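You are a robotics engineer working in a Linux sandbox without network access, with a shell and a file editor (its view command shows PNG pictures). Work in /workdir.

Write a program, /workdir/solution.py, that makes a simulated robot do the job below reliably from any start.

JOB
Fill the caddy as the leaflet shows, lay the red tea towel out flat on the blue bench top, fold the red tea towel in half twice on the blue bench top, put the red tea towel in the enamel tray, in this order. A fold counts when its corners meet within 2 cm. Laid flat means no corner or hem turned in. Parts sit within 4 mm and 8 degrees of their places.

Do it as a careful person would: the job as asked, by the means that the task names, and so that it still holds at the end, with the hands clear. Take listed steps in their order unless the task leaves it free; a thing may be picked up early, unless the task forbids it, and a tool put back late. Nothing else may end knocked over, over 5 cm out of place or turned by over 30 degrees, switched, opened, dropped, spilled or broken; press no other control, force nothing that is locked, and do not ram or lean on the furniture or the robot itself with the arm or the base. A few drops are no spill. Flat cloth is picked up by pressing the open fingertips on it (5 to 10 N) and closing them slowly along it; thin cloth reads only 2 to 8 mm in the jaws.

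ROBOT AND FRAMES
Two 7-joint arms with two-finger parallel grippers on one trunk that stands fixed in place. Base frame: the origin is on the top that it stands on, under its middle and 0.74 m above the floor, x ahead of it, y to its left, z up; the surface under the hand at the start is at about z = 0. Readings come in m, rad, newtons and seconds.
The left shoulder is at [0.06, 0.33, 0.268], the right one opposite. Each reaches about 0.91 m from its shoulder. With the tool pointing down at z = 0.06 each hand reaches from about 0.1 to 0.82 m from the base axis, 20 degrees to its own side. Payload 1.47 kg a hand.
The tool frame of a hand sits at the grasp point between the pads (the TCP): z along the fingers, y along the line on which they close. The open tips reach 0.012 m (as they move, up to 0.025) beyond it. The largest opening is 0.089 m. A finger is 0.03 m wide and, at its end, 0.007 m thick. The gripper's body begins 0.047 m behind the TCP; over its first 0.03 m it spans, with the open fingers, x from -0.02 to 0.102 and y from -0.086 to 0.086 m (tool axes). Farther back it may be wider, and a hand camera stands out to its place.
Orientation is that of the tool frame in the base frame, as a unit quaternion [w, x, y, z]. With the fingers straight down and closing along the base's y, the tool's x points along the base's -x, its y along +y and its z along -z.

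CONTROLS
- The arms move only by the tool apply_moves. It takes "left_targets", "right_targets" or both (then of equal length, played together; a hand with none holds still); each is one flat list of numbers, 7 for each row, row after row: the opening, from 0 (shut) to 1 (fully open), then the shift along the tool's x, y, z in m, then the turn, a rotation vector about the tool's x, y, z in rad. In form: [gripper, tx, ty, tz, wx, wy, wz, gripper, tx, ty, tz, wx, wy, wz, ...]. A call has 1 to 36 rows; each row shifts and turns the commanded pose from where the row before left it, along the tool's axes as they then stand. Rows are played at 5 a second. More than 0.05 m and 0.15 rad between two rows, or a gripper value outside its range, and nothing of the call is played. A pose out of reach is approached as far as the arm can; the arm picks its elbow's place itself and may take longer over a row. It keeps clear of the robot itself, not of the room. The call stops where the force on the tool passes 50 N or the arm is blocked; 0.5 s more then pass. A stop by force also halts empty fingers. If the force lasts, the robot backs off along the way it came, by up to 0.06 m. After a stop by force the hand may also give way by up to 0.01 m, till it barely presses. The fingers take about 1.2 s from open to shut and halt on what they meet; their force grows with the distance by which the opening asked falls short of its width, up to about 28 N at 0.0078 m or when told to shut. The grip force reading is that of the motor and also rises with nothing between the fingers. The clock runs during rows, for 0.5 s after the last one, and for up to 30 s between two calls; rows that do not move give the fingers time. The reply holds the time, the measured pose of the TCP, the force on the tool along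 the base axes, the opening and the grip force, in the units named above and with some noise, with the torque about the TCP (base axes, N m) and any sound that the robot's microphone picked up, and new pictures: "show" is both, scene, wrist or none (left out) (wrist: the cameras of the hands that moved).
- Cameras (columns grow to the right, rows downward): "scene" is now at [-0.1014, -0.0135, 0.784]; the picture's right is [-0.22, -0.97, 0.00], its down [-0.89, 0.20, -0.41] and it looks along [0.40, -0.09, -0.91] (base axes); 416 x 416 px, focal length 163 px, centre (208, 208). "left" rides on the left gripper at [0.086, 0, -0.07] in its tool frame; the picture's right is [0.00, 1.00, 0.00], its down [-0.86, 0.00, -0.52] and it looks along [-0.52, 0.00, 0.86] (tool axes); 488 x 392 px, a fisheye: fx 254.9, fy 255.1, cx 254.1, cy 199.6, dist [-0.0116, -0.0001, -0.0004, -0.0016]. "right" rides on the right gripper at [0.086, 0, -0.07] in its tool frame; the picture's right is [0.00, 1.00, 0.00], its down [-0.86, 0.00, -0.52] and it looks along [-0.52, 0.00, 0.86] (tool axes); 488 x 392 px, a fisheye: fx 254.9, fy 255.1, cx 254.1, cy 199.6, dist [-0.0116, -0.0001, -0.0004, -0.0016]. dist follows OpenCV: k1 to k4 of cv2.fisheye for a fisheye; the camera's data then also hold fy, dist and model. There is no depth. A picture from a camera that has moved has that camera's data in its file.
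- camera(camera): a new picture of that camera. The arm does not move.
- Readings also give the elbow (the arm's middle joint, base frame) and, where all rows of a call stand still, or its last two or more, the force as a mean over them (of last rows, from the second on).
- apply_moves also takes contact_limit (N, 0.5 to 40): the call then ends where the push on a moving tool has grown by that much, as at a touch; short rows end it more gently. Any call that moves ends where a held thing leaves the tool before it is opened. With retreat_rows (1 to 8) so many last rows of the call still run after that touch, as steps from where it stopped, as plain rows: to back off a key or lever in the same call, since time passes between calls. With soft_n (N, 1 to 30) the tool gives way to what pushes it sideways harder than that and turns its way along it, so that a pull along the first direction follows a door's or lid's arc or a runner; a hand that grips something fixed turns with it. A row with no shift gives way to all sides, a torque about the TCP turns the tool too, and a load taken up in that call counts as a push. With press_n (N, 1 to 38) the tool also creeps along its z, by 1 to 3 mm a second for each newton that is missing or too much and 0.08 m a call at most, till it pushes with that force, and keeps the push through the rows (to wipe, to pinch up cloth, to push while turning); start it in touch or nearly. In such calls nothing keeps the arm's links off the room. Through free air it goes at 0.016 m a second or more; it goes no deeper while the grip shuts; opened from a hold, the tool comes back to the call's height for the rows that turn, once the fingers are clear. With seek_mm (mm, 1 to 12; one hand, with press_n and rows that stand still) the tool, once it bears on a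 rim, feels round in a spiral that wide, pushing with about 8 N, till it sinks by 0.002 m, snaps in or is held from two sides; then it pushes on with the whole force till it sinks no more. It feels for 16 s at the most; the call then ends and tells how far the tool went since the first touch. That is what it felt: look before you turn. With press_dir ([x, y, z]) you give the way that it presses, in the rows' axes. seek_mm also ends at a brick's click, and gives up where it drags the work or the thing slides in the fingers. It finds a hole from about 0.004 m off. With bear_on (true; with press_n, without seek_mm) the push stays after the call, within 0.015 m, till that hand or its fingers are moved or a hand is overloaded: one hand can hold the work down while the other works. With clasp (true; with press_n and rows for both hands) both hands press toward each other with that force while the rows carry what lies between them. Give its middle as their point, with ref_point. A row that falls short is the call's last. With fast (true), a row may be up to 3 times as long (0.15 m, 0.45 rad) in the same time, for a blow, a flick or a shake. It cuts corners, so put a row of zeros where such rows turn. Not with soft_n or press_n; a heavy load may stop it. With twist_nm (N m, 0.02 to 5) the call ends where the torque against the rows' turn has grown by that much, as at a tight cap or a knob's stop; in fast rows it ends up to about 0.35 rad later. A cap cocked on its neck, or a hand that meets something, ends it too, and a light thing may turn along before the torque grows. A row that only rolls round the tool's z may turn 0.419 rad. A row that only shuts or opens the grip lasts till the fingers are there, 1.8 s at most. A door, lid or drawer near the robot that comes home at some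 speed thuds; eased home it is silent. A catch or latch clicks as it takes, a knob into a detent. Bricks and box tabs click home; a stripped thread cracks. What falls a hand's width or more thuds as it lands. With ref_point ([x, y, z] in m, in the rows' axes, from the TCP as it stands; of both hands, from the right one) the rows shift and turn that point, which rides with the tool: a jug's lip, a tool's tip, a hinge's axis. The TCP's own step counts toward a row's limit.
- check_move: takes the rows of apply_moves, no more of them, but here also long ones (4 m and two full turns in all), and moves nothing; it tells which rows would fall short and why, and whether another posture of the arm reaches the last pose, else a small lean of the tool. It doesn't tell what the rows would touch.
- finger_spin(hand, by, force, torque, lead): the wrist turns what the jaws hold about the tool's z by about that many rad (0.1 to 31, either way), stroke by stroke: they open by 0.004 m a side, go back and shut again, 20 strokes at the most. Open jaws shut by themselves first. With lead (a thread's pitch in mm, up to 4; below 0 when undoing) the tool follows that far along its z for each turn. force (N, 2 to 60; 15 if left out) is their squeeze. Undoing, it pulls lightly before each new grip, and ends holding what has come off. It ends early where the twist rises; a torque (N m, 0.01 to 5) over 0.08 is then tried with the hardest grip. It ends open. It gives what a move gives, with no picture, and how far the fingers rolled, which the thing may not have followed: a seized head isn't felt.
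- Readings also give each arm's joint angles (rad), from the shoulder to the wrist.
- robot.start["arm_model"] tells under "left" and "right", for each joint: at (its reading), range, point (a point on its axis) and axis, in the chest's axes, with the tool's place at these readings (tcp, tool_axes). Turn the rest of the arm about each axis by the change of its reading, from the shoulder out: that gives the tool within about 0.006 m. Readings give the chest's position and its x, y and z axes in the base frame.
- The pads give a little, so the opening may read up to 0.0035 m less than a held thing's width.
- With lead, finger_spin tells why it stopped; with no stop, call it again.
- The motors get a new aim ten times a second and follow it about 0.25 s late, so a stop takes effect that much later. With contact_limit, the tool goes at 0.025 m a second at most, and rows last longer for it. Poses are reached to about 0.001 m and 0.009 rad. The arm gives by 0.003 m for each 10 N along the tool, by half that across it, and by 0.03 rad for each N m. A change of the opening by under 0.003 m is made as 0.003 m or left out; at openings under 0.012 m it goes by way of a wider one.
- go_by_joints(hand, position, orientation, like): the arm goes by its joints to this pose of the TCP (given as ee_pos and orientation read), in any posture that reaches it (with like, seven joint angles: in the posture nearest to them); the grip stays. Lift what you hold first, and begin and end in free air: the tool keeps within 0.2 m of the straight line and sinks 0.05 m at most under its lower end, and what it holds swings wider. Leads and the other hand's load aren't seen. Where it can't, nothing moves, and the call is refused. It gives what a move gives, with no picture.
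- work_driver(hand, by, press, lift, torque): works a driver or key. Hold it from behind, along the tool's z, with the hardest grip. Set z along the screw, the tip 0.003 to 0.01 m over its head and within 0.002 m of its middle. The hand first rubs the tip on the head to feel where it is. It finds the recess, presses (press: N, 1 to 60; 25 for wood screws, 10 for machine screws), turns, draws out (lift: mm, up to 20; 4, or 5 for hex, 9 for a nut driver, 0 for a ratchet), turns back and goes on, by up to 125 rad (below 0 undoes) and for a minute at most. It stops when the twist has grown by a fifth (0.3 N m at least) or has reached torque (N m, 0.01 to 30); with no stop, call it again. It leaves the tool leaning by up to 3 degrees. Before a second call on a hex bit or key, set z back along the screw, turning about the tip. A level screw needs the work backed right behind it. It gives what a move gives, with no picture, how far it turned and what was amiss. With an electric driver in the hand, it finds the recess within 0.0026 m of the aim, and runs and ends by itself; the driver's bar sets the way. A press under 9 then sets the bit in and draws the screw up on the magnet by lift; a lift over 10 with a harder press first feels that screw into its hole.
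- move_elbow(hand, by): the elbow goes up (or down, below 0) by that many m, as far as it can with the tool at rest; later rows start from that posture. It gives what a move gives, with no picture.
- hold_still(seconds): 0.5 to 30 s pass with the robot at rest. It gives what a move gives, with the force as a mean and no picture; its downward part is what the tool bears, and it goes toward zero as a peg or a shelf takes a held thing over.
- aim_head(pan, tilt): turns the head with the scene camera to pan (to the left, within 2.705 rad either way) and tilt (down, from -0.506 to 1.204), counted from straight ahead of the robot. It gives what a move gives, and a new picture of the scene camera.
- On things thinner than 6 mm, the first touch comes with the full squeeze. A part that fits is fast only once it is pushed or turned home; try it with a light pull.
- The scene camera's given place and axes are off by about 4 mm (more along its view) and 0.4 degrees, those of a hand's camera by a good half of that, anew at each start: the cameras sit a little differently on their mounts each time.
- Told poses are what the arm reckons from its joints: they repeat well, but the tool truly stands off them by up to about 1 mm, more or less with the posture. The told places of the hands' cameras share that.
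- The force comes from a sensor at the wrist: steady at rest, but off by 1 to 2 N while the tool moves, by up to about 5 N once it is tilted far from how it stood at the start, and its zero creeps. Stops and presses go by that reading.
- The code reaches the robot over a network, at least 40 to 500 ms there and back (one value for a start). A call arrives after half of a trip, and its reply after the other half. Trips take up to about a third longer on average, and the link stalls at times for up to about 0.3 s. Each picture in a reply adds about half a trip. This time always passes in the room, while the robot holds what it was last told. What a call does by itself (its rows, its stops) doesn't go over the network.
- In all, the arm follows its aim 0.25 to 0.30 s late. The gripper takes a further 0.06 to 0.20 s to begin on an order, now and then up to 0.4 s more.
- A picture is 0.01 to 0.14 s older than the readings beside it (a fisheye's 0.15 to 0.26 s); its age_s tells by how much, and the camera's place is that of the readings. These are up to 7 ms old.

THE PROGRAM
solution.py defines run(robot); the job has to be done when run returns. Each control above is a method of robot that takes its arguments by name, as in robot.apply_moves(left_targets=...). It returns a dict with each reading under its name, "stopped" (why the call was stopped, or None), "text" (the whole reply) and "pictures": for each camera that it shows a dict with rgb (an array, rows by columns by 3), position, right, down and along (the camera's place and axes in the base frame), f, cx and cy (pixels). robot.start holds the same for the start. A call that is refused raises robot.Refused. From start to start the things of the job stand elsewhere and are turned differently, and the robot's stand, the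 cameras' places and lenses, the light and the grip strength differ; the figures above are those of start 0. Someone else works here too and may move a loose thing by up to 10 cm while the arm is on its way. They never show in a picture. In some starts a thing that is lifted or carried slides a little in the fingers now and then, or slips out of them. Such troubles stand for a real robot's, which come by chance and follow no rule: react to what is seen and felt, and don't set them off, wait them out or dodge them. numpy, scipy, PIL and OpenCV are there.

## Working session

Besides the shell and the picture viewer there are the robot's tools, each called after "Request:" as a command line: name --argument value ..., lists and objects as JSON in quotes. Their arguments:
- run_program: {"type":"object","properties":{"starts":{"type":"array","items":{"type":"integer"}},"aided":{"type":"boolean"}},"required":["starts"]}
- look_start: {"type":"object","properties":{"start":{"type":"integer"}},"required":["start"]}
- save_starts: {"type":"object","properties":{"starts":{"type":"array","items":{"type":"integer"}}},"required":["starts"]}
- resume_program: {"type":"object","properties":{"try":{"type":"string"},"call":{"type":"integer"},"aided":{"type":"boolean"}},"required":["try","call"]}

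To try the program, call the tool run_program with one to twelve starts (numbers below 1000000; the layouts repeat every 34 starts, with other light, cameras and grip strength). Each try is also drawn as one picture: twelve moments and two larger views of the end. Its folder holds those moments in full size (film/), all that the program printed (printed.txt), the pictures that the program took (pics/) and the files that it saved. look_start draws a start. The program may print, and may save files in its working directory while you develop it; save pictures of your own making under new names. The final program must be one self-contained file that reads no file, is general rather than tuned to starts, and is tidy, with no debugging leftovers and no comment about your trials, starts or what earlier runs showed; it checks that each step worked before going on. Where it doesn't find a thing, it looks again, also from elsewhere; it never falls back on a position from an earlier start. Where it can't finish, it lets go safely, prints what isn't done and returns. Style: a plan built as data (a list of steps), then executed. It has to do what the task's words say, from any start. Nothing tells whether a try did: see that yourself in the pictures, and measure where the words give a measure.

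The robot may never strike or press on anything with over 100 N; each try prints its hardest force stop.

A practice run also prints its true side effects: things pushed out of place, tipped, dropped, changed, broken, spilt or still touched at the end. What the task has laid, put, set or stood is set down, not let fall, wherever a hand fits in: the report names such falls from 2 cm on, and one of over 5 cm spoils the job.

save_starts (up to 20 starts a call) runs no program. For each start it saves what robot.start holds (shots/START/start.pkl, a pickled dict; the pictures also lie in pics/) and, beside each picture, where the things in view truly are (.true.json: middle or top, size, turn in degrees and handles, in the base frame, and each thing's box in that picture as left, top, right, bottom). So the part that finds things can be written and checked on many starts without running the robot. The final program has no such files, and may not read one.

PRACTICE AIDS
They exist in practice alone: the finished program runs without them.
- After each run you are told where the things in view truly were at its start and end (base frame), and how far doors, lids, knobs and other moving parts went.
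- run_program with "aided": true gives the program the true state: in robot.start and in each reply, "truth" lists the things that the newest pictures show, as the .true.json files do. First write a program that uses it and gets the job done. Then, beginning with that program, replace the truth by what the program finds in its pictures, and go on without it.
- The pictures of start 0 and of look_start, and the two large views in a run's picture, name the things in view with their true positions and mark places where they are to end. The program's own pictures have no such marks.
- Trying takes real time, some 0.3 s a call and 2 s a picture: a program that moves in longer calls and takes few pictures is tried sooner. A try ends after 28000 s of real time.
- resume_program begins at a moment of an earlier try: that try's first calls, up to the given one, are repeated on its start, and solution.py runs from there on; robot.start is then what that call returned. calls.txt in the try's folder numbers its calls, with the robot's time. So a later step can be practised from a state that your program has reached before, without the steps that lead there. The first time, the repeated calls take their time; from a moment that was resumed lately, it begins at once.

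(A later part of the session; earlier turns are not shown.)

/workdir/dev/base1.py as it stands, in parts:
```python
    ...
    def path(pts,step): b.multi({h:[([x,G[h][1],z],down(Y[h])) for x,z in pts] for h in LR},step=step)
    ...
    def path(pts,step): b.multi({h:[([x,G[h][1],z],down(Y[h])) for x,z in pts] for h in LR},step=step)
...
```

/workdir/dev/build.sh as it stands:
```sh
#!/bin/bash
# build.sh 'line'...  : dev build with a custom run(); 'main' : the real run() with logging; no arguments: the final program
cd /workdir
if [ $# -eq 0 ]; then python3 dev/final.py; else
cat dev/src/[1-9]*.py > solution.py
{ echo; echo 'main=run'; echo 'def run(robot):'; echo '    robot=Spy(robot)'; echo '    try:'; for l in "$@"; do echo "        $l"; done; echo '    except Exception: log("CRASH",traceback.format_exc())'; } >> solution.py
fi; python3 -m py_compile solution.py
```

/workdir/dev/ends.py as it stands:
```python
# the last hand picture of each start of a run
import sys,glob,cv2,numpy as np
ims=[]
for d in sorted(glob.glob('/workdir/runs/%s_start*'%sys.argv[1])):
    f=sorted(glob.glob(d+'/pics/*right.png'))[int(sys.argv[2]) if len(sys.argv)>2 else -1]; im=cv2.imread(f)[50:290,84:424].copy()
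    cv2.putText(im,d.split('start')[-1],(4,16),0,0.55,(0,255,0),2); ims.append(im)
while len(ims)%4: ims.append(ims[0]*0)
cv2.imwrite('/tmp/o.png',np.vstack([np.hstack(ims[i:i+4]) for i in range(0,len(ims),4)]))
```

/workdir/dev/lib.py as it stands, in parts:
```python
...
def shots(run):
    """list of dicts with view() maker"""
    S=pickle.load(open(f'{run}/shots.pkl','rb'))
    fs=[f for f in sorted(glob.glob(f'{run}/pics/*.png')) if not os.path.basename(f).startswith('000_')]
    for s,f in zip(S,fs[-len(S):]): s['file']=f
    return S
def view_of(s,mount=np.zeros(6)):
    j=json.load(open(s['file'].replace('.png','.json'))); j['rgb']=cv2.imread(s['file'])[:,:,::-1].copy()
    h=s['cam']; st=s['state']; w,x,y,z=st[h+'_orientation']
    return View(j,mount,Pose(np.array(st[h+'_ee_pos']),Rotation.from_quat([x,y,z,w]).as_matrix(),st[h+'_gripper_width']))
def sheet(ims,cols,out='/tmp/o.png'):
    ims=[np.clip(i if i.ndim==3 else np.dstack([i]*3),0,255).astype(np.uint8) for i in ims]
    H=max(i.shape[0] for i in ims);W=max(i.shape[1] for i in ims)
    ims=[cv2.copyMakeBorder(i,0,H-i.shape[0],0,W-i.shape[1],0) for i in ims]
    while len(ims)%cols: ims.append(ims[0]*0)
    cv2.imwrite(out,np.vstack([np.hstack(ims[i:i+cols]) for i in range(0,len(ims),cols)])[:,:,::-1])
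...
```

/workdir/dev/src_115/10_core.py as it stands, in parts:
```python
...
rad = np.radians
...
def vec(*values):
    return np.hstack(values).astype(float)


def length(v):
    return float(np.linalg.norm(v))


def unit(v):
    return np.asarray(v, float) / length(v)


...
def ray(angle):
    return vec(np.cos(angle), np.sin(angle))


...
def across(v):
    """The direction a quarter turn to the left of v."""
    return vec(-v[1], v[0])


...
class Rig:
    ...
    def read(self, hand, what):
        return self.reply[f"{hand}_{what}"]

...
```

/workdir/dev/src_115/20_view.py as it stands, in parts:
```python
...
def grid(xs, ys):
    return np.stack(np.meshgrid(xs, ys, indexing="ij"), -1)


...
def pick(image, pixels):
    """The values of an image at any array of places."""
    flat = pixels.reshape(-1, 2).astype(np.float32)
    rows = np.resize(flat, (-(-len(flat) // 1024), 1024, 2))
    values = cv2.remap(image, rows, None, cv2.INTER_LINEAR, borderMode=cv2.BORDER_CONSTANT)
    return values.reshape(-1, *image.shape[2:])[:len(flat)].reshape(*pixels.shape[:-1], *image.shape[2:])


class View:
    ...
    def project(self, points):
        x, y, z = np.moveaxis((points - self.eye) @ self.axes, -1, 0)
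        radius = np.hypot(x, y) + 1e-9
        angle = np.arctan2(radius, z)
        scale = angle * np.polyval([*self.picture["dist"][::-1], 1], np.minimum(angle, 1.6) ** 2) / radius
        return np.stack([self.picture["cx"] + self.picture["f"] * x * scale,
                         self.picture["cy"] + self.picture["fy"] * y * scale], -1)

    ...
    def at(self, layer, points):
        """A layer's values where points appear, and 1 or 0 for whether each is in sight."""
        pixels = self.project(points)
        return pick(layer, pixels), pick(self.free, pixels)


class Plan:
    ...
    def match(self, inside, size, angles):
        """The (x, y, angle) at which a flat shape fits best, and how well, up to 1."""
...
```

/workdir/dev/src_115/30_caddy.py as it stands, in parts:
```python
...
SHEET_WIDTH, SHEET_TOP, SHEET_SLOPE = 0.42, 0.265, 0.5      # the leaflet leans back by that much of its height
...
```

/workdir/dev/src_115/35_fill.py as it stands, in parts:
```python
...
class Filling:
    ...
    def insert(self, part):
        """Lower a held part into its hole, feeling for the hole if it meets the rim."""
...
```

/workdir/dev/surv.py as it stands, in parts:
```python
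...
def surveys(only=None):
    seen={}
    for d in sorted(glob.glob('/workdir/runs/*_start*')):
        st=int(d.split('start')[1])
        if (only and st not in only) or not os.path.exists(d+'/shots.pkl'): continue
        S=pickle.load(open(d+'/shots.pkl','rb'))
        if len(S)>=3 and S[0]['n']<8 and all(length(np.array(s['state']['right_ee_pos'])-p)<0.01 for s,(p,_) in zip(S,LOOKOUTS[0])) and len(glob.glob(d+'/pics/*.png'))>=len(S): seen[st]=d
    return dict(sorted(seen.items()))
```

Request:
run_program --starts '[452,453,454,455,456,457,458,459,460,461,462,463]' --aided true

```text
start 452: the program ran to its end; ended at 533 s after 244 calls; force stops 0; side effects: none; picture: runs/116_start452/film.png
truly, at the start (base frame, m): sauce caddy middle [0.507, -0.657, 0.017], turned 86.0 degrees; tomato sauce bottle middle [0.329, -0.558, 0.065], turned 68.0 degrees; mustard bottle middle [0.271, -0.733, 0.065], turned -35.0 degrees; relish bottle middle [0.343, -0.643, 0.065], turned 32.0 degrees; salt pot middle [0.296, -0.863, 0.035], turned 66.0 degrees; pepper pot middle [0.41, -0.801, 0.035], turned -124.0 degrees; herb pot middle [0.174, -0.47, 0.035], turned 104.0 degrees; red tea towel middle [0.353, -0.288, 0.003], its own corners [[0.425, -0.248, 0.002], [0.171, -0.084, 0.004], [0.341, -0.314, 0.002], [0.53, -0.494, 0.004]], 72% lying open; blue bench top top [0.24, -0.3, 0.0], turned 90.0 degrees; towel tray top [0.395, 0.045, 0.004], turned 90.0 degrees; leaflet middle [0.096, -0.765, 0.133], turned 87.0 degrees; enamel tray middle [0.395, 0.045, 0.015], turned 90.0 degrees
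truly, at the end (base frame, m): sauce caddy middle [0.507, -0.657, 0.017], turned 86.0 degrees; mustard bottle middle [0.478, -0.657, 0.073], turned -38.0 degrees; relish bottle middle [0.481, -0.593, 0.073], turned 29.0 degrees; herb pot middle [0.542, -0.597, 0.043], turned 148.0 degrees; red tea towel middle [0.404, 0.044, 0.008], its own corners [[0.514, 0.118, 0.006], [0.516, 0.116, 0.005], [0.508, 0.123, 0.01], [0.513, 0.117, 0.008]], 27% lying open; blue bench top top [0.24, -0.3, 0.0], turned 90.0 degrees; towel tray top [0.395, 0.045, 0.004], turned 90.0 degrees; enamel tray middle [0.395, 0.045, 0.015], turned 90.0 degrees
The caddy is filled, and the towel lies folded in the tray.

start 453: the program ran to its end; ended at 558 s after 247 calls; force stops 0; side effects: none; picture: runs/116_start453/film.png
truly, at the start (base frame, m): sauce caddy middle [0.512, -0.637, 0.017], turned 93.0 degrees; tomato sauce bottle middle [0.344, -0.475, 0.065], turned 144.0 degrees; mustard bottle middle [0.334, -0.633, 0.065], turned -9.0 degrees; relish bottle middle [0.301, -0.559, 0.065], turned -144.0 degrees; salt pot middle [0.391, -0.752, 0.035], turned -5.0 degrees; pepper pot middle [0.327, -0.784, 0.035], turned -114.0 degrees; herb pot middle [0.394, -0.572, 0.035], turned -89.0 degrees; red tea towel middle [0.364, -0.24, 0.003], its own corners [[0.436, -0.199, 0.002], [0.18, -0.036, 0.004], [0.352, -0.265, 0.002], [0.543, -0.443, 0.004]], 72% lying open; blue bench top top [0.24, -0.25, 0.0], turned 90.0 degrees; towel tray top [0.395, 0.095, 0.004], turned 90.0 degrees; leaflet middle [0.08, -0.7, 0.133], turned 93.0 degrees; enamel tray middle [0.395, 0.095, 0.015], turned 90.0 degrees
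truly, at the end (base frame, m): sauce caddy middle [0.512, -0.638, 0.017], turned 93.0 degrees; red tea towel middle [0.406, 0.093, 0.008], its own corners [[0.517, 0.162, 0.006], [0.516, 0.166, 0.005], [0.517, 0.161, 0.009], [0.518, 0.165, 0.007]], 26% lying open; blue bench top top [0.24, -0.25, 0.0], turned 90.0 degrees; towel tray top [0.395, 0.095, 0.004], turned 90.0 degrees; enamel tray middle [0.395, 0.095, 0.015], turned 90.0 degrees
The caddy is filled, and the towel lies folded in the tray.

start 454: the program ran to its end; ended at 499 s after 253 calls; force stops 0; side effects: none; picture: runs/116_start454/film.png
truly, at the start (base frame, m): sauce caddy middle [0.518, -0.647, 0.017], turned 87.0 degrees; tomato sauce bottle middle [0.222, -0.618, 0.065], turned 99.0 degrees; mustard bottle middle [0.367, -0.752, 0.065], turned 22.0 degrees; relish bottle middle [0.258, -0.791, 0.065], turned 118.0 degrees; salt pot middle [0.331, -0.544, 0.035], turned 139.0 degrees; pepper pot middle [0.412, -0.554, 0.035], turned 8.0 degrees; herb pot middle [0.295, -0.723, 0.035], turned -114.0 degrees; red tea towel middle [0.403, -0.297, 0.003], its own corners [[0.478, -0.261, 0.002], [0.232, -0.082, 0.004], [0.39, -0.321, 0.002], [0.569, -0.512, 0.004]], 72% lying open; blue bench top top [0.24, -0.3, 0.0], turned 90.0 degrees; towel tray top [0.395, 0.045, 0.004], turned 90.0 degrees; leaflet middle [0.066, -0.662, 0.133], turned 94.0 degrees; enamel tray middle [0.395, 0.045, 0.015], turned 90.0 degrees
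truly, at the end (base frame, m): sauce caddy middle [0.52, -0.649, 0.017], turned 86.0 degrees; relish bottle middle [0.496, -0.584, 0.073], turned 113.0 degrees; herb pot middle [0.557, -0.59, 0.043], turned -119.0 degrees; red tea towel middle [0.407, 0.045, 0.009], its own corners [[0.525, 0.103, 0.007], [0.522, 0.11, 0.005], [0.521, 0.109, 0.009], [0.522, 0.107, 0.008]], 26% lying open; blue bench top top [0.24, -0.3, 0.0], turned 90.0 degrees; towel tray top [0.395, 0.045, 0.004], turned 90.0 degrees; enamel tray middle [0.395, 0.045, 0.015], turned 90.0 degrees
The caddy is filled, and the towel lies folded in the tray.

start 455: the program ran to its end; ended at 512 s after 271 calls; force stops 0; side effects: none; picture: runs/116_start455/film.png
truly, at the start (base frame, m): sauce caddy middle [0.472, -0.648, 0.017], turned 73.0 degrees; tomato sauce bottle middle [0.31, -0.563, 0.065], turned 94.0 degrees; mustard bottle middle [0.153, -0.676, 0.065], turned 65.0 degrees; relish bottle middle [0.23, -0.688, 0.065], turned 122.0 degrees; salt pot middle [0.314, -0.471, 0.035], turned -11.0 degrees; pepper pot middle [0.327, -0.787, 0.035], turned 63.0 degrees; herb pot middle [0.228, -0.552, 0.035], turned 58.0 degrees; red tea towel middle [0.344, -0.295, 0.003], its own corners [[0.417, -0.255, 0.002], [0.162, -0.089, 0.004], [0.332, -0.32, 0.002], [0.521, -0.501, 0.004]], 72% lying open; blue bench top top [0.24, -0.3, 0.0], turned 90.0 degrees; towel tray top [0.395, 0.045, 0.004], turned 90.0 degrees; enamel tray middle [0.395, 0.045, 0.015], turned 90.0 degrees; leaflet middle [-0.001, -0.63, 0.133], turned 88.0 degrees
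truly, at the end (base frame, m): sauce caddy middle [0.472, -0.648, 0.017], turned 73.0 degrees; tomato sauce bottle middle [0.425, -0.7, 0.073], turned 92.0 degrees; mustard bottle middle [0.445, -0.639, 0.073], turned 62.0 degrees; relish bottle middle [0.464, -0.581, 0.073], turned 150.0 degrees; pepper pot middle [0.504, -0.658, 0.043], turned 63.0 degrees; herb pot middle [0.521, -0.596, 0.043], turned 56.0 degrees; red tea towel middle [0.408, 0.045, 0.009], its own corners [[0.527, 0.1, 0.006], [0.524, 0.107, 0.005], [0.522, 0.111, 0.009], [0.523, 0.107, 0.008]], 27% lying open; blue bench top top [0.24, -0.3, 0.0], turned 90.0 degrees; towel tray top [0.395, 0.045, 0.004], turned 90.0 degrees; enamel tray middle [0.395, 0.045, 0.015], turned 90.0 degrees
The caddy is filled, and the towel lies folded in the tray.

start 456: the program ran to its end; ended at 610 s after 284 calls; force stops 0; side effects: none; picture: runs/116_start456/film.png
truly, at the start (base frame, m): sauce caddy middle [0.488, -0.777, 0.017], turned 93.0 degrees; tomato sauce bottle middle [0.28, -0.578, 0.065], turned -60.0 degrees; mustard bottle middle [0.377, -0.597, 0.065], turned -60.0 degrees; relish bottle middle [0.531, -0.561, 0.065], turned 30.0 degrees; salt pot middle [0.316, -0.742, 0.035], turned 73.0 degrees; pepper pot middle [0.486, -0.629, 0.035], turned 134.0 degrees; herb pot middle [0.235, -0.682, 0.035], turned -152.0 degrees; red tea towel middle [0.371, -0.292, 0.003], its own corners [[0.444, -0.251, 0.002], [0.187, -0.088, 0.005], [0.358, -0.317, 0.002], [0.55, -0.496, 0.004]], 72% lying open; blue bench top top [0.24, -0.3, 0.0], turned 90.0 degrees; towel tray top [0.395, 0.045, 0.004], turned 90.0 degrees; enamel tray middle [0.395, 0.045, 0.015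], turned 90.0 degrees; leaflet middle [0.058, -0.686, 0.133], turned 83.0 degrees
truly, at the end (base frame, m): sauce caddy middle [0.485, -0.774, 0.017], turned 93.0 degrees; red tea towel middle [0.405, 0.045, 0.009], its own corners [[0.52, 0.11, 0.007], [0.519, 0.114, 0.005], [0.516, 0.112, 0.009], [0.518, 0.111, 0.008]], 26% lying open; blue bench top top [0.24, -0.3, 0.0], turned 90.0 degrees; towel tray top [0.395, 0.045, 0.004], turned 90.0 degrees; enamel tray middle [0.395, 0.045, 0.015], turned 90.0 degrees
The caddy is filled, and the towel lies folded in the tray.

start 457: the program ran to its end; ended at 534 s after 266 calls; force stops 0; side effects: none; picture: runs/116_start457/film.png
truly, at the start (base frame, m): sauce caddy middle [0.5, -0.667, 0.017], turned 92.0 degrees; tomato sauce bottle middle [0.204, -0.533, 0.065], turned 179.0 degrees; mustard bottle middle [0.347, -0.828, 0.065], turned 150.0 degrees; relish bottle middle [0.296, -0.674, 0.065], turned -2.0 degrees; salt pot middle [0.245, -0.852, 0.035], turned 86.0 degrees; pepper pot middle [0.311, -0.761, 0.035], turned 142.0 degrees; herb pot middle [0.368, -0.598, 0.035], turned -159.0 degrees; red tea towel middle [0.396, -0.306, 0.003], its own corners [[0.471, -0.271, 0.002], [0.228, -0.089, 0.004], [0.383, -0.329, 0.002], [0.559, -0.523, 0.004]], 72% lying open; blue bench top top [0.24, -0.3, 0.0], turned 90.0 degrees; towel tray top [0.395, 0.045, 0.004], turned 90.0 degrees; leaflet middle [0.049, -0.62, 0.133], turned 91.0 degrees; enamel tray middle [0.395, 0.045, 0.015], turned 90.0 degrees
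truly, at the end (base frame, m): sauce caddy middle [0.509, -0.665, 0.017], turned 89.0 degrees; mustard bottle middle [0.48, -0.665, 0.073], turned 151.0 degrees; relish bottle middle [0.478, -0.601, 0.073], turned -2.0 degrees; herb pot middle [0.541, -0.601, 0.043], turned 155.0 degrees; red tea towel middle [0.401, 0.045, 0.008], its own corners [[0.516, 0.112, 0.007], [0.516, 0.113, 0.005], [0.509, 0.115, 0.009], [0.514, 0.113, 0.008]], 27% lying open; blue bench top top [0.24, -0.3, 0.0], turned 90.0 degrees; towel tray top [0.395, 0.045, 0.004], turned 90.0 degrees; enamel tray middle [0.395, 0.045, 0.015], turned 90.0 degrees
The caddy is filled, and the towel lies folded in the tray.

start 458: the program ran to its end; ended at 460 s after 236 calls; force stops 0; side effects: none; picture: runs/116_start458/film.png
truly, at the start (base frame, m): sauce caddy middle [0.514, -0.582, 0.017], turned 88.0 degrees; tomato sauce bottle middle [0.371, -0.592, 0.065], turned -136.0 degrees; mustard bottle middle [0.226, -0.561, 0.065], turned 146.0 degrees; relish bottle middle [0.236, -0.711, 0.065], turned -11.0 degrees; salt pot middle [0.29, -0.388, 0.035], turned -108.0 degrees; pepper pot middle [0.366, -0.426, 0.035], turned 4.0 degrees; herb pot middle [0.31, -0.456, 0.035], turned -61.0 degrees; red tea towel middle [0.394, -0.225, 0.003], its own corners [[0.463, -0.18, 0.002], [0.196, -0.036, 0.004], [0.383, -0.251, 0.002], [0.587, -0.416, 0.004]], 72% lying open; blue bench top top [0.24, -0.2, 0.0], turned 90.0 degrees; towel tray top [0.395, 0.145, 0.004], turned 90.0 degrees; leaflet middle [0.066, -0.636, 0.133], turned 93.0 degrees; enamel tray middle [0.395, 0.145, 0.015], turned 90.0 degrees
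truly, at the end (base frame, m): sauce caddy middle [0.513, -0.582, 0.017], turned 88.0 degrees; relish bottle middle [0.486, -0.518, 0.073], turned -14.0 degrees; herb pot middle [0.546, -0.519, 0.043], turned -123.0 degrees; red tea towel middle [0.407, 0.149, 0.009], its own corners [[0.52, 0.218, 0.007], [0.52, 0.216, 0.005], [0.514, 0.22, 0.01], [0.517, 0.219, 0.008]], 26% lying open; blue bench top top [0.24, -0.2, 0.0], turned 90.0 degrees; towel tray top [0.395, 0.145, 0.004], turned 90.0 degrees; enamel tray middle [0.395, 0.145, 0.015], turned 90.0 degrees
The caddy is filled, and the towel lies folded in the tray.

start 459: the program ran to its end; ended at 512 s after 263 calls; force stops 0; side effects: none; picture: runs/116_start459/film.png
truly, at the start (base frame, m): sauce caddy middle [0.491, -0.7, 0.017], turned 91.0 degrees; tomato sauce bottle middle [0.237, -0.474, 0.065], turned 1.0 degrees; mustard bottle middle [0.316, -0.602, 0.065], turned -119.0 degrees; relish bottle middle [0.221, -0.671, 0.065], turned 163.0 degrees; salt pot middle [0.287, -0.844, 0.035], turned 158.0 degrees; pepper pot middle [0.347, -0.791, 0.035], turned -107.0 degrees; herb pot middle [0.311, -0.69, 0.035], turned 20.0 degrees; red tea towel middle [0.389, -0.313, 0.003], its own corners [[0.463, -0.278, 0.002], [0.221, -0.096, 0.004], [0.375, -0.337, 0.002], [0.552, -0.53, 0.004]], 72% lying open; blue bench top top [0.24, -0.3, 0.0], turned 90.0 degrees; towel tray top [0.395, 0.045, 0.004], turned 90.0 degrees; enamel tray middle [0.395, 0.045, 0.015], turned 90.0 degrees; leaflet middle [0.033, -0.635, 0.133], turned 82.0 degrees
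truly, at the end (base frame, m): sauce caddy middle [0.491, -0.7, 0.017], turned 91.0 degrees; relish bottle middle [0.461, -0.639, 0.073], turned 164.0 degrees; herb pot middle [0.521, -0.638, 0.043], turned 25.0 degrees; red tea towel middle [0.404, 0.047, 0.009], its own corners [[0.518, 0.111, 0.007], [0.515, 0.117, 0.005], [0.515, 0.118, 0.009], [0.517, 0.114, 0.008]], 27% lying open; blue bench top top [0.24, -0.3, 0.0], turned 90.0 degrees; towel tray top [0.395, 0.045, 0.004], turned 90.0 degrees; enamel tray middle [0.395, 0.045, 0.015], turned 90.0 degrees
The caddy is filled, and the towel lies folded in the tray.

start 460: the program ran to its end; ended at 559 s after 259 calls; force stops 0; side effects: none; picture: runs/116_start460/film.png
truly, at the start (base frame, m): sauce caddy middle [0.491, -0.749, 0.017], turned -89.0 degrees; tomato sauce bottle middle [0.41, -0.609, 0.065], turned -77.0 degrees; mustard bottle middle [0.309, -0.595, 0.065], turned 45.0 degrees; relish bottle middle [0.108, -0.453, 0.065], turned -69.0 degrees; salt pot middle [0.538, -0.544, 0.035], turned 103.0 degrees; pepper pot middle [0.309, -0.837, 0.035], turned -179.0 degrees; herb pot middle [0.38, -0.762, 0.035], turned 118.0 degrees; red tea towel middle [0.398, -0.296, 0.003], its own corners [[0.47, -0.258, 0.002], [0.222, -0.085, 0.004], [0.384, -0.321, 0.002], [0.569, -0.506, 0.004]], 72% lying open; blue bench top top [0.24, -0.3, 0.0], turned 90.0 degrees; towel tray top [0.395, 0.045, 0.004], turned 90.0 degrees; leaflet middle [0.05, -0.735, 0.133], turned 102.0 degrees; enamel tray middle [0.395, 0.045, 0.015], turned 90.0 degrees
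truly, at the end (base frame, m): sauce caddy middle [0.491, -0.748, 0.017], turned -89.0 degrees; red tea towel middle [0.405, 0.048, 0.008], its own corners [[0.522, 0.113, 0.007], [0.52, 0.109, 0.005], [0.517, 0.119, 0.01], [0.522, 0.116, 0.008]], 26% lying open; blue bench top top [0.24, -0.3, 0.0], turned 90.0 degrees; towel tray top [0.395, 0.045, 0.004], turned 90.0 degrees; enamel tray middle [0.395, 0.045, 0.015], turned 90.0 degrees
The caddy is filled, and the towel lies folded in the tray.

start 461: the program ran to its end; ended at 567 s after 285 calls; force stops 0; side effects: none; picture: runs/116_start461/film.png
truly, at the start (base frame, m): sauce caddy middle [0.495, -0.703, 0.017], turned -94.0 degrees; tomato sauce bottle middle [0.136, -0.453, 0.065], turned 166.0 degrees; mustard bottle middle [0.255, -0.672, 0.065], turned 27.0 degrees; relish bottle middle [0.213, -0.467, 0.065], turned -10.0 degrees; salt pot middle [0.258, -0.746, 0.035], turned -152.0 degrees; pepper pot middle [0.363, -0.583, 0.035], turned -119.0 degrees; herb pot middle [0.291, -0.809, 0.035], turned -113.0 degrees; red tea towel middle [0.397, -0.291, 0.003], its own corners [[0.467, -0.248, 0.002], [0.205, -0.096, 0.004], [0.386, -0.317, 0.002], [0.584, -0.488, 0.003]], 73% lying open; blue bench top top [0.24, -0.3, 0.0], turned 90.0 degrees; towel tray top [0.395, 0.045, 0.004], turned 90.0 degrees; enamel tray middle [0.395, 0.045, 0.015], turned 90.0 degrees; leaflet middle [0.08, -0.741, 0.133], turned 84.0 degrees
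truly, at the end (base frame, m): sauce caddy middle [0.498, -0.702, 0.017], turned -94.0 degrees; tomato sauce bottle middle [0.531, -0.64, 0.073], turned -105.0 degrees; red tea towel middle [0.402, 0.043, 0.008], its own corners [[0.514, 0.109, 0.006], [0.506, 0.112, 0.005], [0.517, 0.109, 0.009], [0.519, 0.113, 0.007]], 27% lying open; blue bench top top [0.24, -0.3, 0.0], turned 90.0 degrees; towel tray top [0.395, 0.045, 0.004], turned 90.0 degrees; enamel tray middle [0.395, 0.045, 0.015], turned 90.0 degrees
The caddy is filled, and the towel lies folded in the tray.

start 462: the program ran to its end; ended at 539 s after 282 calls; force stops 0; side effects: none; picture: runs/116_start462/film.png
truly, at the start (base frame, m): sauce caddy middle [0.511, -0.697, 0.017], turned 85.0 degrees; tomato sauce bottle middle [0.308, -0.579, 0.065], turned 18.0 degrees; mustard bottle middle [0.347, -0.801, 0.065], turned 18.0 degrees; relish bottle middle [0.31, -0.718, 0.065], turned -4.0 degrees; salt pot middle [0.386, -0.68, 0.035], turned -44.0 degrees; pepper pot middle [0.303, -0.489, 0.035], turned 77.0 degrees; herb pot middle [0.213, -0.644, 0.035], turned 69.0 degrees; red tea towel middle [0.415, -0.304, 0.003], its own corners [[0.486, -0.263, 0.002], [0.228, -0.104, 0.005], [0.404, -0.33, 0.002], [0.597, -0.506, 0.004]], 72% lying open; blue bench top top [0.24, -0.3, 0.0], turned 90.0 degrees; towel tray top [0.395, 0.045, 0.004], turned 90.0 degrees; leaflet middle [0.044, -0.647, 0.133], turned 85.0 degrees; enamel tray middle [0.395, 0.045, 0.015], turned 90.0 degrees
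truly, at the end (base frame, m): sauce caddy middle [0.511, -0.697, 0.017], turned 85.0 degrees; relish bottle middle [0.486, -0.63, 0.073], turned 4.0 degrees; herb pot middle [0.546, -0.637, 0.043], turned 61.0 degrees; red tea towel middle [0.404, 0.045, 0.008], its own corners [[0.521, 0.109, 0.006], [0.518, 0.114, 0.005], [0.513, 0.113, 0.01], [0.518, 0.114, 0.007]], 27% lying open; blue bench top top [0.24, -0.3, 0.0], turned 90.0 degrees; towel tray top [0.395, 0.045, 0.004], turned 90.0 degrees; enamel tray middle [0.395, 0.045, 0.015], turned 90.0 degrees
The caddy is filled, and the towel lies folded in the tray.

start 463: the program ran to its end; ended at 504 s after 258 calls; force stops 0; side effects: none; picture: runs/116_start463/film.png
truly, at the start (base frame, m): sauce caddy middle [0.466, -0.78, 0.017], turned -93.0 degrees; tomato sauce bottle middle [0.505, -0.594, 0.065], turned -110.0 degrees; mustard bottle middle [0.344, -0.734, 0.065], turned 107.0 degrees; relish bottle middle [0.265, -0.634, 0.065], turned 17.0 degrees; salt pot middle [0.159, -0.756, 0.035], turned 46.0 degrees; pepper pot middle [0.375, -0.51, 0.035], turned -128.0 degrees; herb pot middle [0.276, -0.779, 0.035], turned 43.0 degrees; red tea towel middle [0.356, -0.284, 0.003], its own corners [[0.428, -0.244, 0.002], [0.171, -0.082, 0.004], [0.344, -0.31, 0.002], [0.536, -0.488, 0.004]], 72% lying open; blue bench top top [0.24, -0.3, 0.0], turned 90.0 degrees; towel tray top [0.395, 0.045, 0.004], turned 90.0 degrees; leaflet middle [0.007, -0.717, 0.133], turned 91.0 degrees; enamel tray middle [0.395, 0.045, 0.015], turned 90.0 degrees
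truly, at the end (base frame, m): sauce caddy middle [0.466, -0.78, 0.017], turned -93.0 degrees; red tea towel middle [0.396, 0.049, 0.008], its own corners [[0.51, 0.113, 0.007], [0.507, 0.113, 0.005], [0.505, 0.123, 0.01], [0.509, 0.123, 0.008]], 27% lying open; blue bench top top [0.24, -0.3, 0.0], turned 90.0 degrees; towel tray top [0.395, 0.045, 0.004], turned 90.0 degrees; enamel tray middle [0.395, 0.045, 0.015], turned 90.0 degrees
The caddy is filled, and the towel lies folded in the tray.
```

```bash
cd /workdir && python3 dev/sum.py 116 | cut -c1-230; python3 dev/ends.py 116; grep -h SEATED runs/116_*/log.txt | awk '{print}' | python3 -c "
import sys,re,numpy as np
R=[]
for l in sys.stdin:
    m=re.match(r'SEATED (\S+) err \[(.*)\] tilt (\d+)',l)
    if m: R.append([float(m[1]),*map(float,m[2].split()),int(m[3])])
R=np.array(R); print(len(R),'min share',R[:,0].min(),'max |err|',np.abs(R[:,1:4]).max(0),'tilt',R[:,4].max())"; grep -h '"error"\|DEPTH' runs/116_*/log.txt | awk '{print $3}' | sort | uniq -c
```

```text
452 | flat 0.99/0.003 n1 | short [-1 1] | f1 [-3 -4 4] [4 0 2] | out -03,-02 | f2 11 | end 11 top 0.032 rim ['-0.0144'] g 0.0041
453 | flat 1.0/0.01 n2 | short [-0 2] | f1 [4 1 1] [-3 2 2] | out 03,03 | f2 8 | end 6 top 0.029 rim ['-0.0201'] g 0.004
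454 | flat 1.0/0.005 n2 | short [-0 2] | f1 [7 5 2] [0 3 2] | out -01,02 | f2 8 | end 7 top 0.033 rim ['-0.0107'] g 0.0039
455 | flat 0.99/0.009 n2 | short [-2 4][-2 -1] | f1 [8 3 2] [2 3 2] | out -03,05,00 | f2 11 | end 12 top 0.032 rim ['-0.0138'] g 0.0041
456 | flat 1.0/0.005 n4 | short [-0 1] | f1 [5 1 1] [-1 -1 2] | out -01,01 | f2 6 | end 5 top 0.033 rim ['-0.0200'] g 0.0042
457 | flat 1.0/0.009 n2 | short [-0 1] | f1 [2 0 2] [2 -2 1] | out 03,-00 | f2 8 | end 8 top 0.036 rim ['-0.0215'] g 0.004
458 | flat 1.0/0.006 n1 | short [-3 1] | f1 [-1 0 2] [0 1 2] | out 01,03 | f2 7 | end 8 top 0.039 rim ['-0.0154'] g 0.0041
459 | flat 1.0/0.004 n2 | short [-1 0] | f1 [7 2 2] [3 3 2] | out -01,06,01 | f2 8 | end 7 top 0.034 rim ['-0.0129'] g 0.0041
460 | flat 1.0/0.012 n2 | short [-2 4][-2 -2] | f1 [-3 0 6] [3 2 2] | out 03,03 | f2 11 | end 11 top 0.026 rim ['-0.0185'] g 0.0044
461 | flat 1.0/0.007 n2 | short [-0 4][1 -4] | f1 [4 4 2] [-6 0 1] | out 00,07,01 | f2 10 | end 13 top 0.031 rim ['-0.0202'] g 0.004
462 | flat 1.0/0.005 n1 | short [-0 2] | f1 [5 2 1] [-2 0 2] | out 02,05,02 | f2 9 | end 9 top 0.026 rim ['-0.0200'] g 0.004 | TROUBLE stopped in row 6 (right hand): the held thing left the tool; t
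463 | flat 1.0/0.006 n1 | short [-1 2] | f1 [-1 0 2] [0 2 1] | out -01,07,-01 | f2 10 | end 11 top 0.028 rim ['-0.0190'] g 0.0042
72 min share 0.7 max |err| [3.5 4.4 0. ] tilt 0.0
     72 4
      9 9
```

View /tmp/o.png

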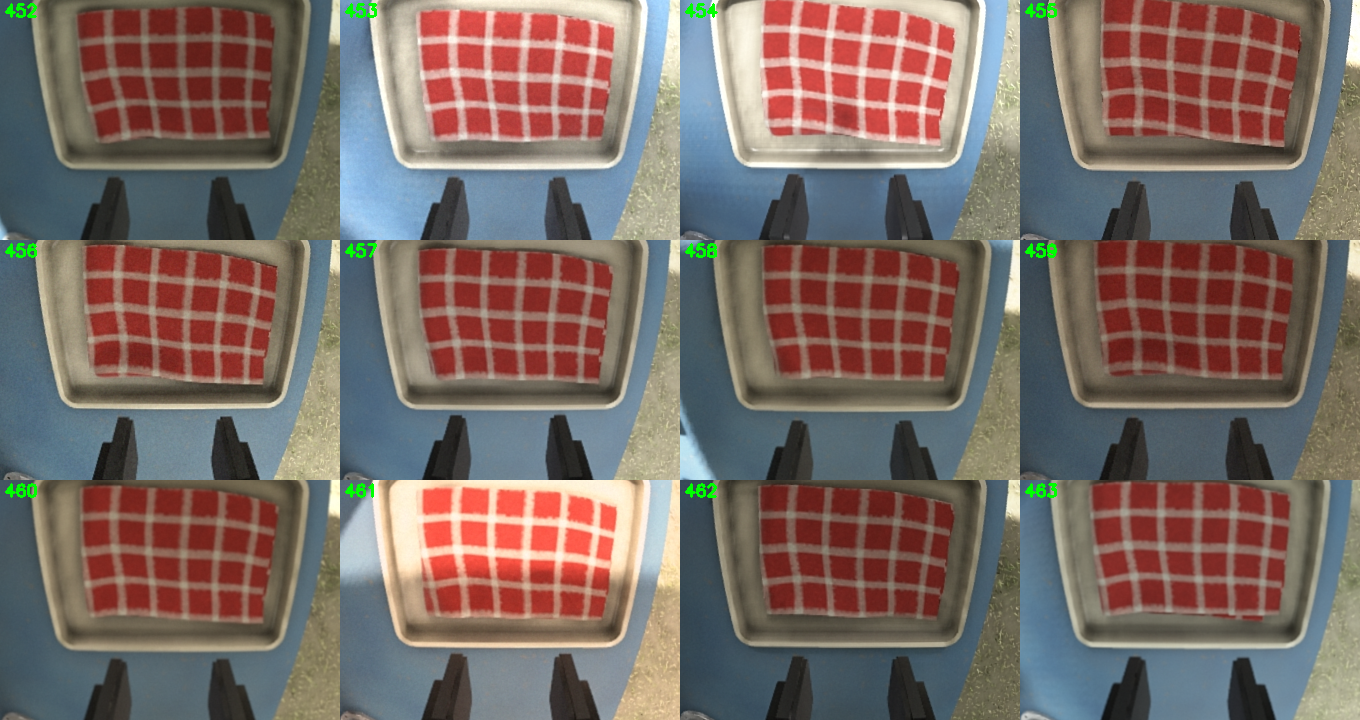

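```bash
cd /workdir && cat > /tmp/v.py <<'E'
import sys; sys.path.insert(0,'/workdir/dev')
from lib import *
ims=[]
for run in ('runs/114_start451','runs/116_start461'):
    S=shots(run); s=S[0]; lf=s['truth']['leaflet']; a=rad(lf['yaw']-90); foot=vec(lf['centre'][:2]+0.0965*ray(a),0)
    up=unit(vec(-SHEET_SLOPE*ray(a),1)); right=vec(-across(ray(a)),0)
    g=grid(np.arange(0.31,-0.005,-0.0005),np.arange(-0.22,0.22,0.0005)); P=foot+g[...,:1]*up-g[...,1:]*right
    best=max(((view_of(s).at(view_of(s).free,P[::10,::10])[1].mean()/length(view_of(s).eye-foot-0.15*up)**0.3,i) for i,s in enumerate(S[:20]) if s['cam']=='right'))
    v=view_of(S[best[1]]); ims.append(pick(v.rgb,v.project(P)))
sheet(ims,2)
E
python3 /tmp/v.py; python3 -c "
import json,glob
print(open(glob.glob('/workdir/shots/0/pics/*scene*.true.json')[0]).read()[:1500])"
```

```text
{"time_s": 0.0, "things": [{"name": "sauce caddy", "centre": [0.497, -0.673, 0.017], "size": [0.188, 0.12, 0.034], "yaw": 100.0, "tilt": 0, "foot_top_z": [0.0, 0.034], "box": [273, 137, 303, 162]}, {"name": "tomato sauce bottle", "centre": [0.262, -0.492, 0.065], "size": [0.042, 0.042, 0.13], "yaw": 70.0, "tilt": 0, "foot_top_z": [0.0, 0.13]}, {"name": "mustard bottle", "centre": [0.37, -0.644, 0.065], "size": [0.042, 0.042, 0.13], "yaw": 105.0, "tilt": 0, "foot_top_z": [0.0, 0.13]}, {"name": "relish bottle", "centre": [0.398, -0.833, 0.065], "size": [0.042, 0.042, 0.13], "yaw": -137.0, "tilt": 0, "foot_top_z": [0.0, 0.13]}, {"name": "salt pot", "centre": [0.256, -0.585, 0.035], "size": [0.032, 0.032, 0.07], "yaw": 15.0, "tilt": 0, "foot_top_z": [0.0, 0.07]}, {"name": "pepper pot", "centre": [0.348, -0.561, 0.035], "size": [0.032, 0.032, 0.07], "yaw": -8.0, "tilt": 0, "foot_top_z": [0.0, 0.07]}, {"name": "herb pot", "centre": [0.273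, -0.718, 0.035], "size": [0.032, 0.032, 0.07], "yaw": 79.0, "tilt": 0, "foot_top_z": [0.0, 0.07]}, {"name": "red tea towel", "centre": [0.312, -0.293, 0.003], "corners": [[0.483, -0.504, 0.004], [0.443, -0.172, 0.011], [0.136, -0.082, 0.004], [0.164, -0.372, 0.008]], "top_z": 0.025, "own_corners": [[0.385, -0.255, 0.002], [0.136, -0.082, 0.004], [0.298, -0.318, 0.002], [0.483, -0.504, 0.004]], "lies_open": 0.72, "box": [211, 158, 271, 227]}, {"name": "blue bench top", "top": [0.24, -0.3, 0.0], "size": [1.38, 0.7], "yaw": 90.0}, {"name": "towel tra
```

View /tmp/o.png

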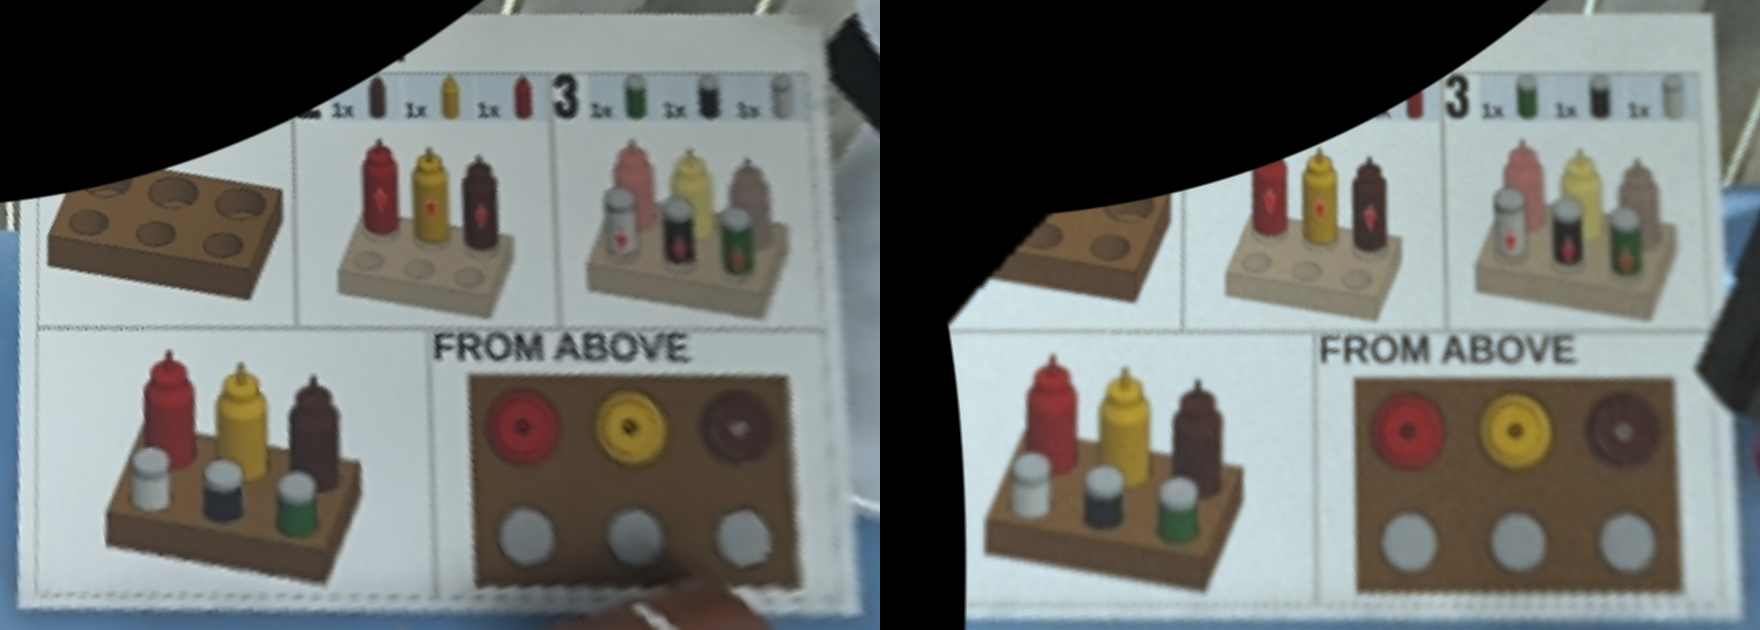

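```bash
cd /workdir && cat > /tmp/v.py <<'E'
import sys; sys.path.insert(0,'/workdir/dev')
from lib import *
ims={}
for run in sorted(glob.glob('runs/*_start*'),reverse=True):
    l=int(run.split('start')[1])%34
    if l in ims or not os.path.exists(run+'/shots.pkl'): continue
    try: S=shots(run)
    except Exception: continue
    if len(S)<30 or 'relish' not in S[0]['tag'] or 'leaflet' not in S[5]['truth']: continue
    lf=S[5]['truth']['leaflet']; a=rad(lf['yaw']-90); foot=vec(lf['centre'][:2]+0.0965*ray(a),0)
    up=unit(vec(-SHEET_SLOPE*ray(a),1)); right=vec(-across(ray(a)),0)
    g=grid(np.arange(0.145,0.01,-0.0011),np.arange(-0.19,-0.02,0.0011)); P=foot+g[...,:1]*up-g[...,1:]*right
    V=[view_of(s) for s in S[:14] if s['cam']=='right']
    v=max(V,key=lambda v:v.at(v.free,P[::6,::6])[1].mean()/length(v.eye-P[60,70])**0.3)
    im=np.clip(pick(v.rgb,v.project(P)),0,255).astype(np.uint8).copy(); cv2.putText(im,str(l),(2,14),0,0.5,(0,0,255),2); ims[l]=im
print(len(ims)); sheet([ims[k] for k in sorted(ims)],9)
E
python3 /tmp/v.py
```

```text
33
```

View /tmp/o.png

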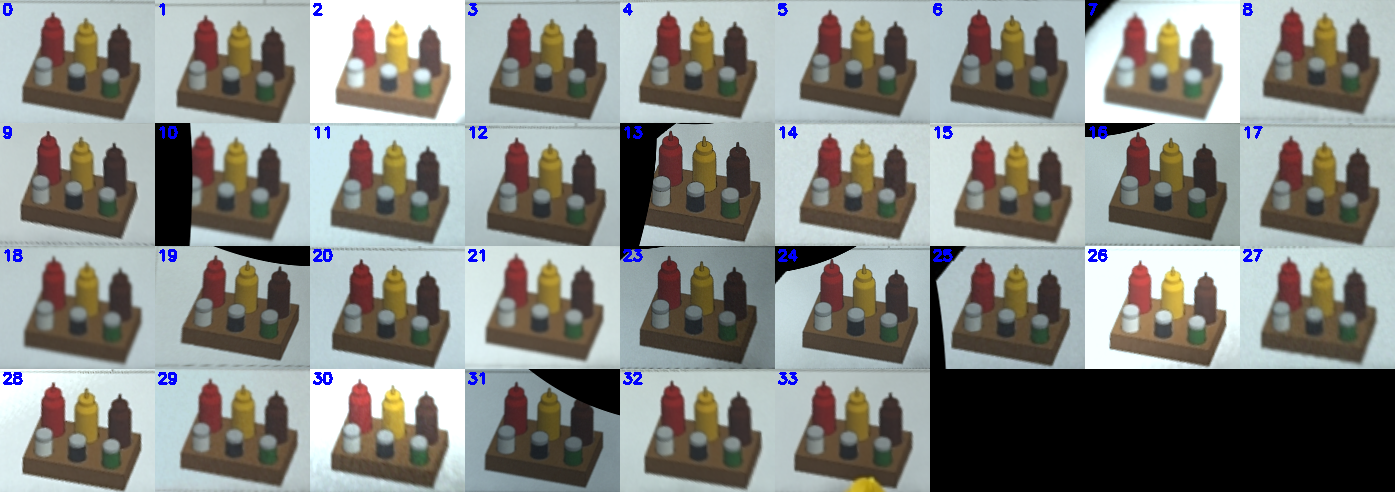

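```bash
cd /workdir && dev/build.sh && cp solution.py /tmp/before.py && awk 'length>120 {print NR": "$0}' solution.py; python3 -m pyflakes solution.py 2>&1 | head
```

```text
unused run
1566 lines; longest 145 ; over 120: 32
214:         """The poses by which an empty hand rises clear and upright; near its base it stays low, for the elbow's sake."""
217:         return [Pose(vec(x, y, min(z + 0.06, top)), axes), Pose(vec(x, y, top), down(yaw_of(axes), max(lean_of(axes), 0)))]
552:     return plan.match(lambda local: (local[..., 0] < 0) & (local[..., 0] > -0.04) & (np.abs(local[..., 1]) < SHEET_WIDTH / 2),
614:     lines = [(0 * arc, 0 * arc + 1, heights), (0 * arc, 0 * arc - 1, heights), (np.cos(arc), np.sin(arc), 0 * arc + 0.001)]
729:         block = self.caddy[:2] + turned(grid(np.linspace(-0.047, 0.047, 7), np.linspace(-0.081, 0.081, 11)), self.caddy[2])
854:         return Pose(vec(hole_of(part, self.caddy), part.kind.grip_z), spin((self.hole_yaw(part) - yaw_of(held)) * UP) @ held)
864:         return self.roomy(part, [(Pose(vec((foot + (kind.grip_z - 0.008 + 0.012 * lean) * axis)[:2], 0.026 + 0.012 * lean),
877:         """Move a part by the first grasp and goal that the arm can manage; goals gives (pose, dislike) pairs for a grasp."""
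887:         spots = [spot for spot, _ in self.free_spots(part, 0.045) if away_from is None or length(spot - away_from) > 0.16]
904:         grasps = self.roomy(part, [(Pose(middle + along * axis + 0.012 * abs(lean) * UP, down(heading(axis) + half, lean),
906:                                    for half, lean, along in product((0, np.pi), rad([0, -15, 15, -30]), (0, -0.015, 0.015))])
955:         """Carry a part to over its hole, wherever the caddy now is; gives the pose with the part at the bench's level."""
972:         for seek, sunk in ((4, 0.01), (9, 0.005), (None, 0.005)):      # a part that has slid in the jaws seems to sink less
977:                 rig.move({RIGHT: [rig.pose(RIGHT)]}, rest=3, press_n=9, seek_mm=seek, press_dir=(-UP @ goal.axes).tolist())
1100:         """The box that the towel would cover if it were opened where it lies; a diagonal of full length tells it best."""
1138:     plan = Plan(views, lambda view: view.tone[..., 0] - view.tone[..., 1], ((0.45, 0.7), (y - 0.1, y + 0.1)), 0, step=0.001)
1153: FLAT, FOLDED_ONCE, FOLDED_TWICE = ((0.22, 0.3), (0.42, 0.55)), ((0.145, 0.43), (0.185, 0.5)), ((0.145, 0.21), (0.205, 0.26))
1204:         walls = [at_height(at_height(self.tray.sides().reshape(-1, 2), z), radius) for z, radius in ((0.01, 0), (TRAY_TOP - TRAY_LIP, TRAY_LIP))]
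1276:                    (inmost + 0.002, 0.7 * low, lean), (inmost, 0.35 * low, lean), (inmost - 0.002, 0.001, lean), (-depth, 0.007, lean)]
1347:         """Draw two corners to their places: those of a side that falls short, or else the one farthest off and its opposite."""
1352:             pair = (NEAR_LEFT, FAR_RIGHT) if np.linalg.norm(now - goal.corners(), axis=1).argmax() % 2 else (FAR_LEFT, NEAR_RIGHT)
1353:         paths = {hand: [(points[corner] + inward[corner], goal.angle + INWARD[hand]) for points in (now, goal.corners())]
1401:             paths = {hand: [(far[hand] + (out - (0.05 if way > -0.003 else 0.26), 0) + 0.03 * ray(INWARD[hand]), INWARD[hand])
1414:         held = {LEFT: 0.033 * ahead + 0.005 * left, RIGHT: 0.033 * ahead - 0.003 * left}       # the cloth that unrolls from the jaws
1418:             ends = {hand: np.array([far[hand] - 0.021 * ahead, near[hand] + held[hand]]) + inset[hand] for hand in hands}
1425:             arc(HANDS, (0.01, 0.022, 20), (0.07, 0.044, 15), (0.24, 0.08, 8), (0.47, 0.118, 0), (0.58, 0.122, 0), (0.77, 0.093, -3))
1433:             near[hand] = (corner if length(dragged) > 0.012 else near[hand]) + 2 * np.clip(dragged @ ahead - 0.007, 0, 0.007) * ahead
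1440:         """Slide the folded towel till its far end hangs over the bench's edge as wished; that end droops, so go by the other."""
1474:             self.carry(ahead, {RIGHT: [(corner + out * ahead + (0.052 + aside) * left, z, lean) for out, aside, z, lean in stations]})
1484:         arc(near, (0.075, 0.03, 0.052, -25), (0.04, 0.007, 0.025, -20), (0.027, -0.007, 0.016, -20), (0.022, -0.007, 0.016, -20))
1498:             (middle, box.angle), (middle, rad(90)), (middle, rad(180)), (self.overhanging.centre + (0.005, 0), rad(180)))]
1513:             (-0.13, 0.26, 0), (-0.115, 0.205, 0), (-0.055, 0.163, 5), (0.022, 0.097, 15), (0.065, 0.045, 25), (0.078, 0.022, 25))]}, step=0.016)
python3.13: No module named pyflakes
```

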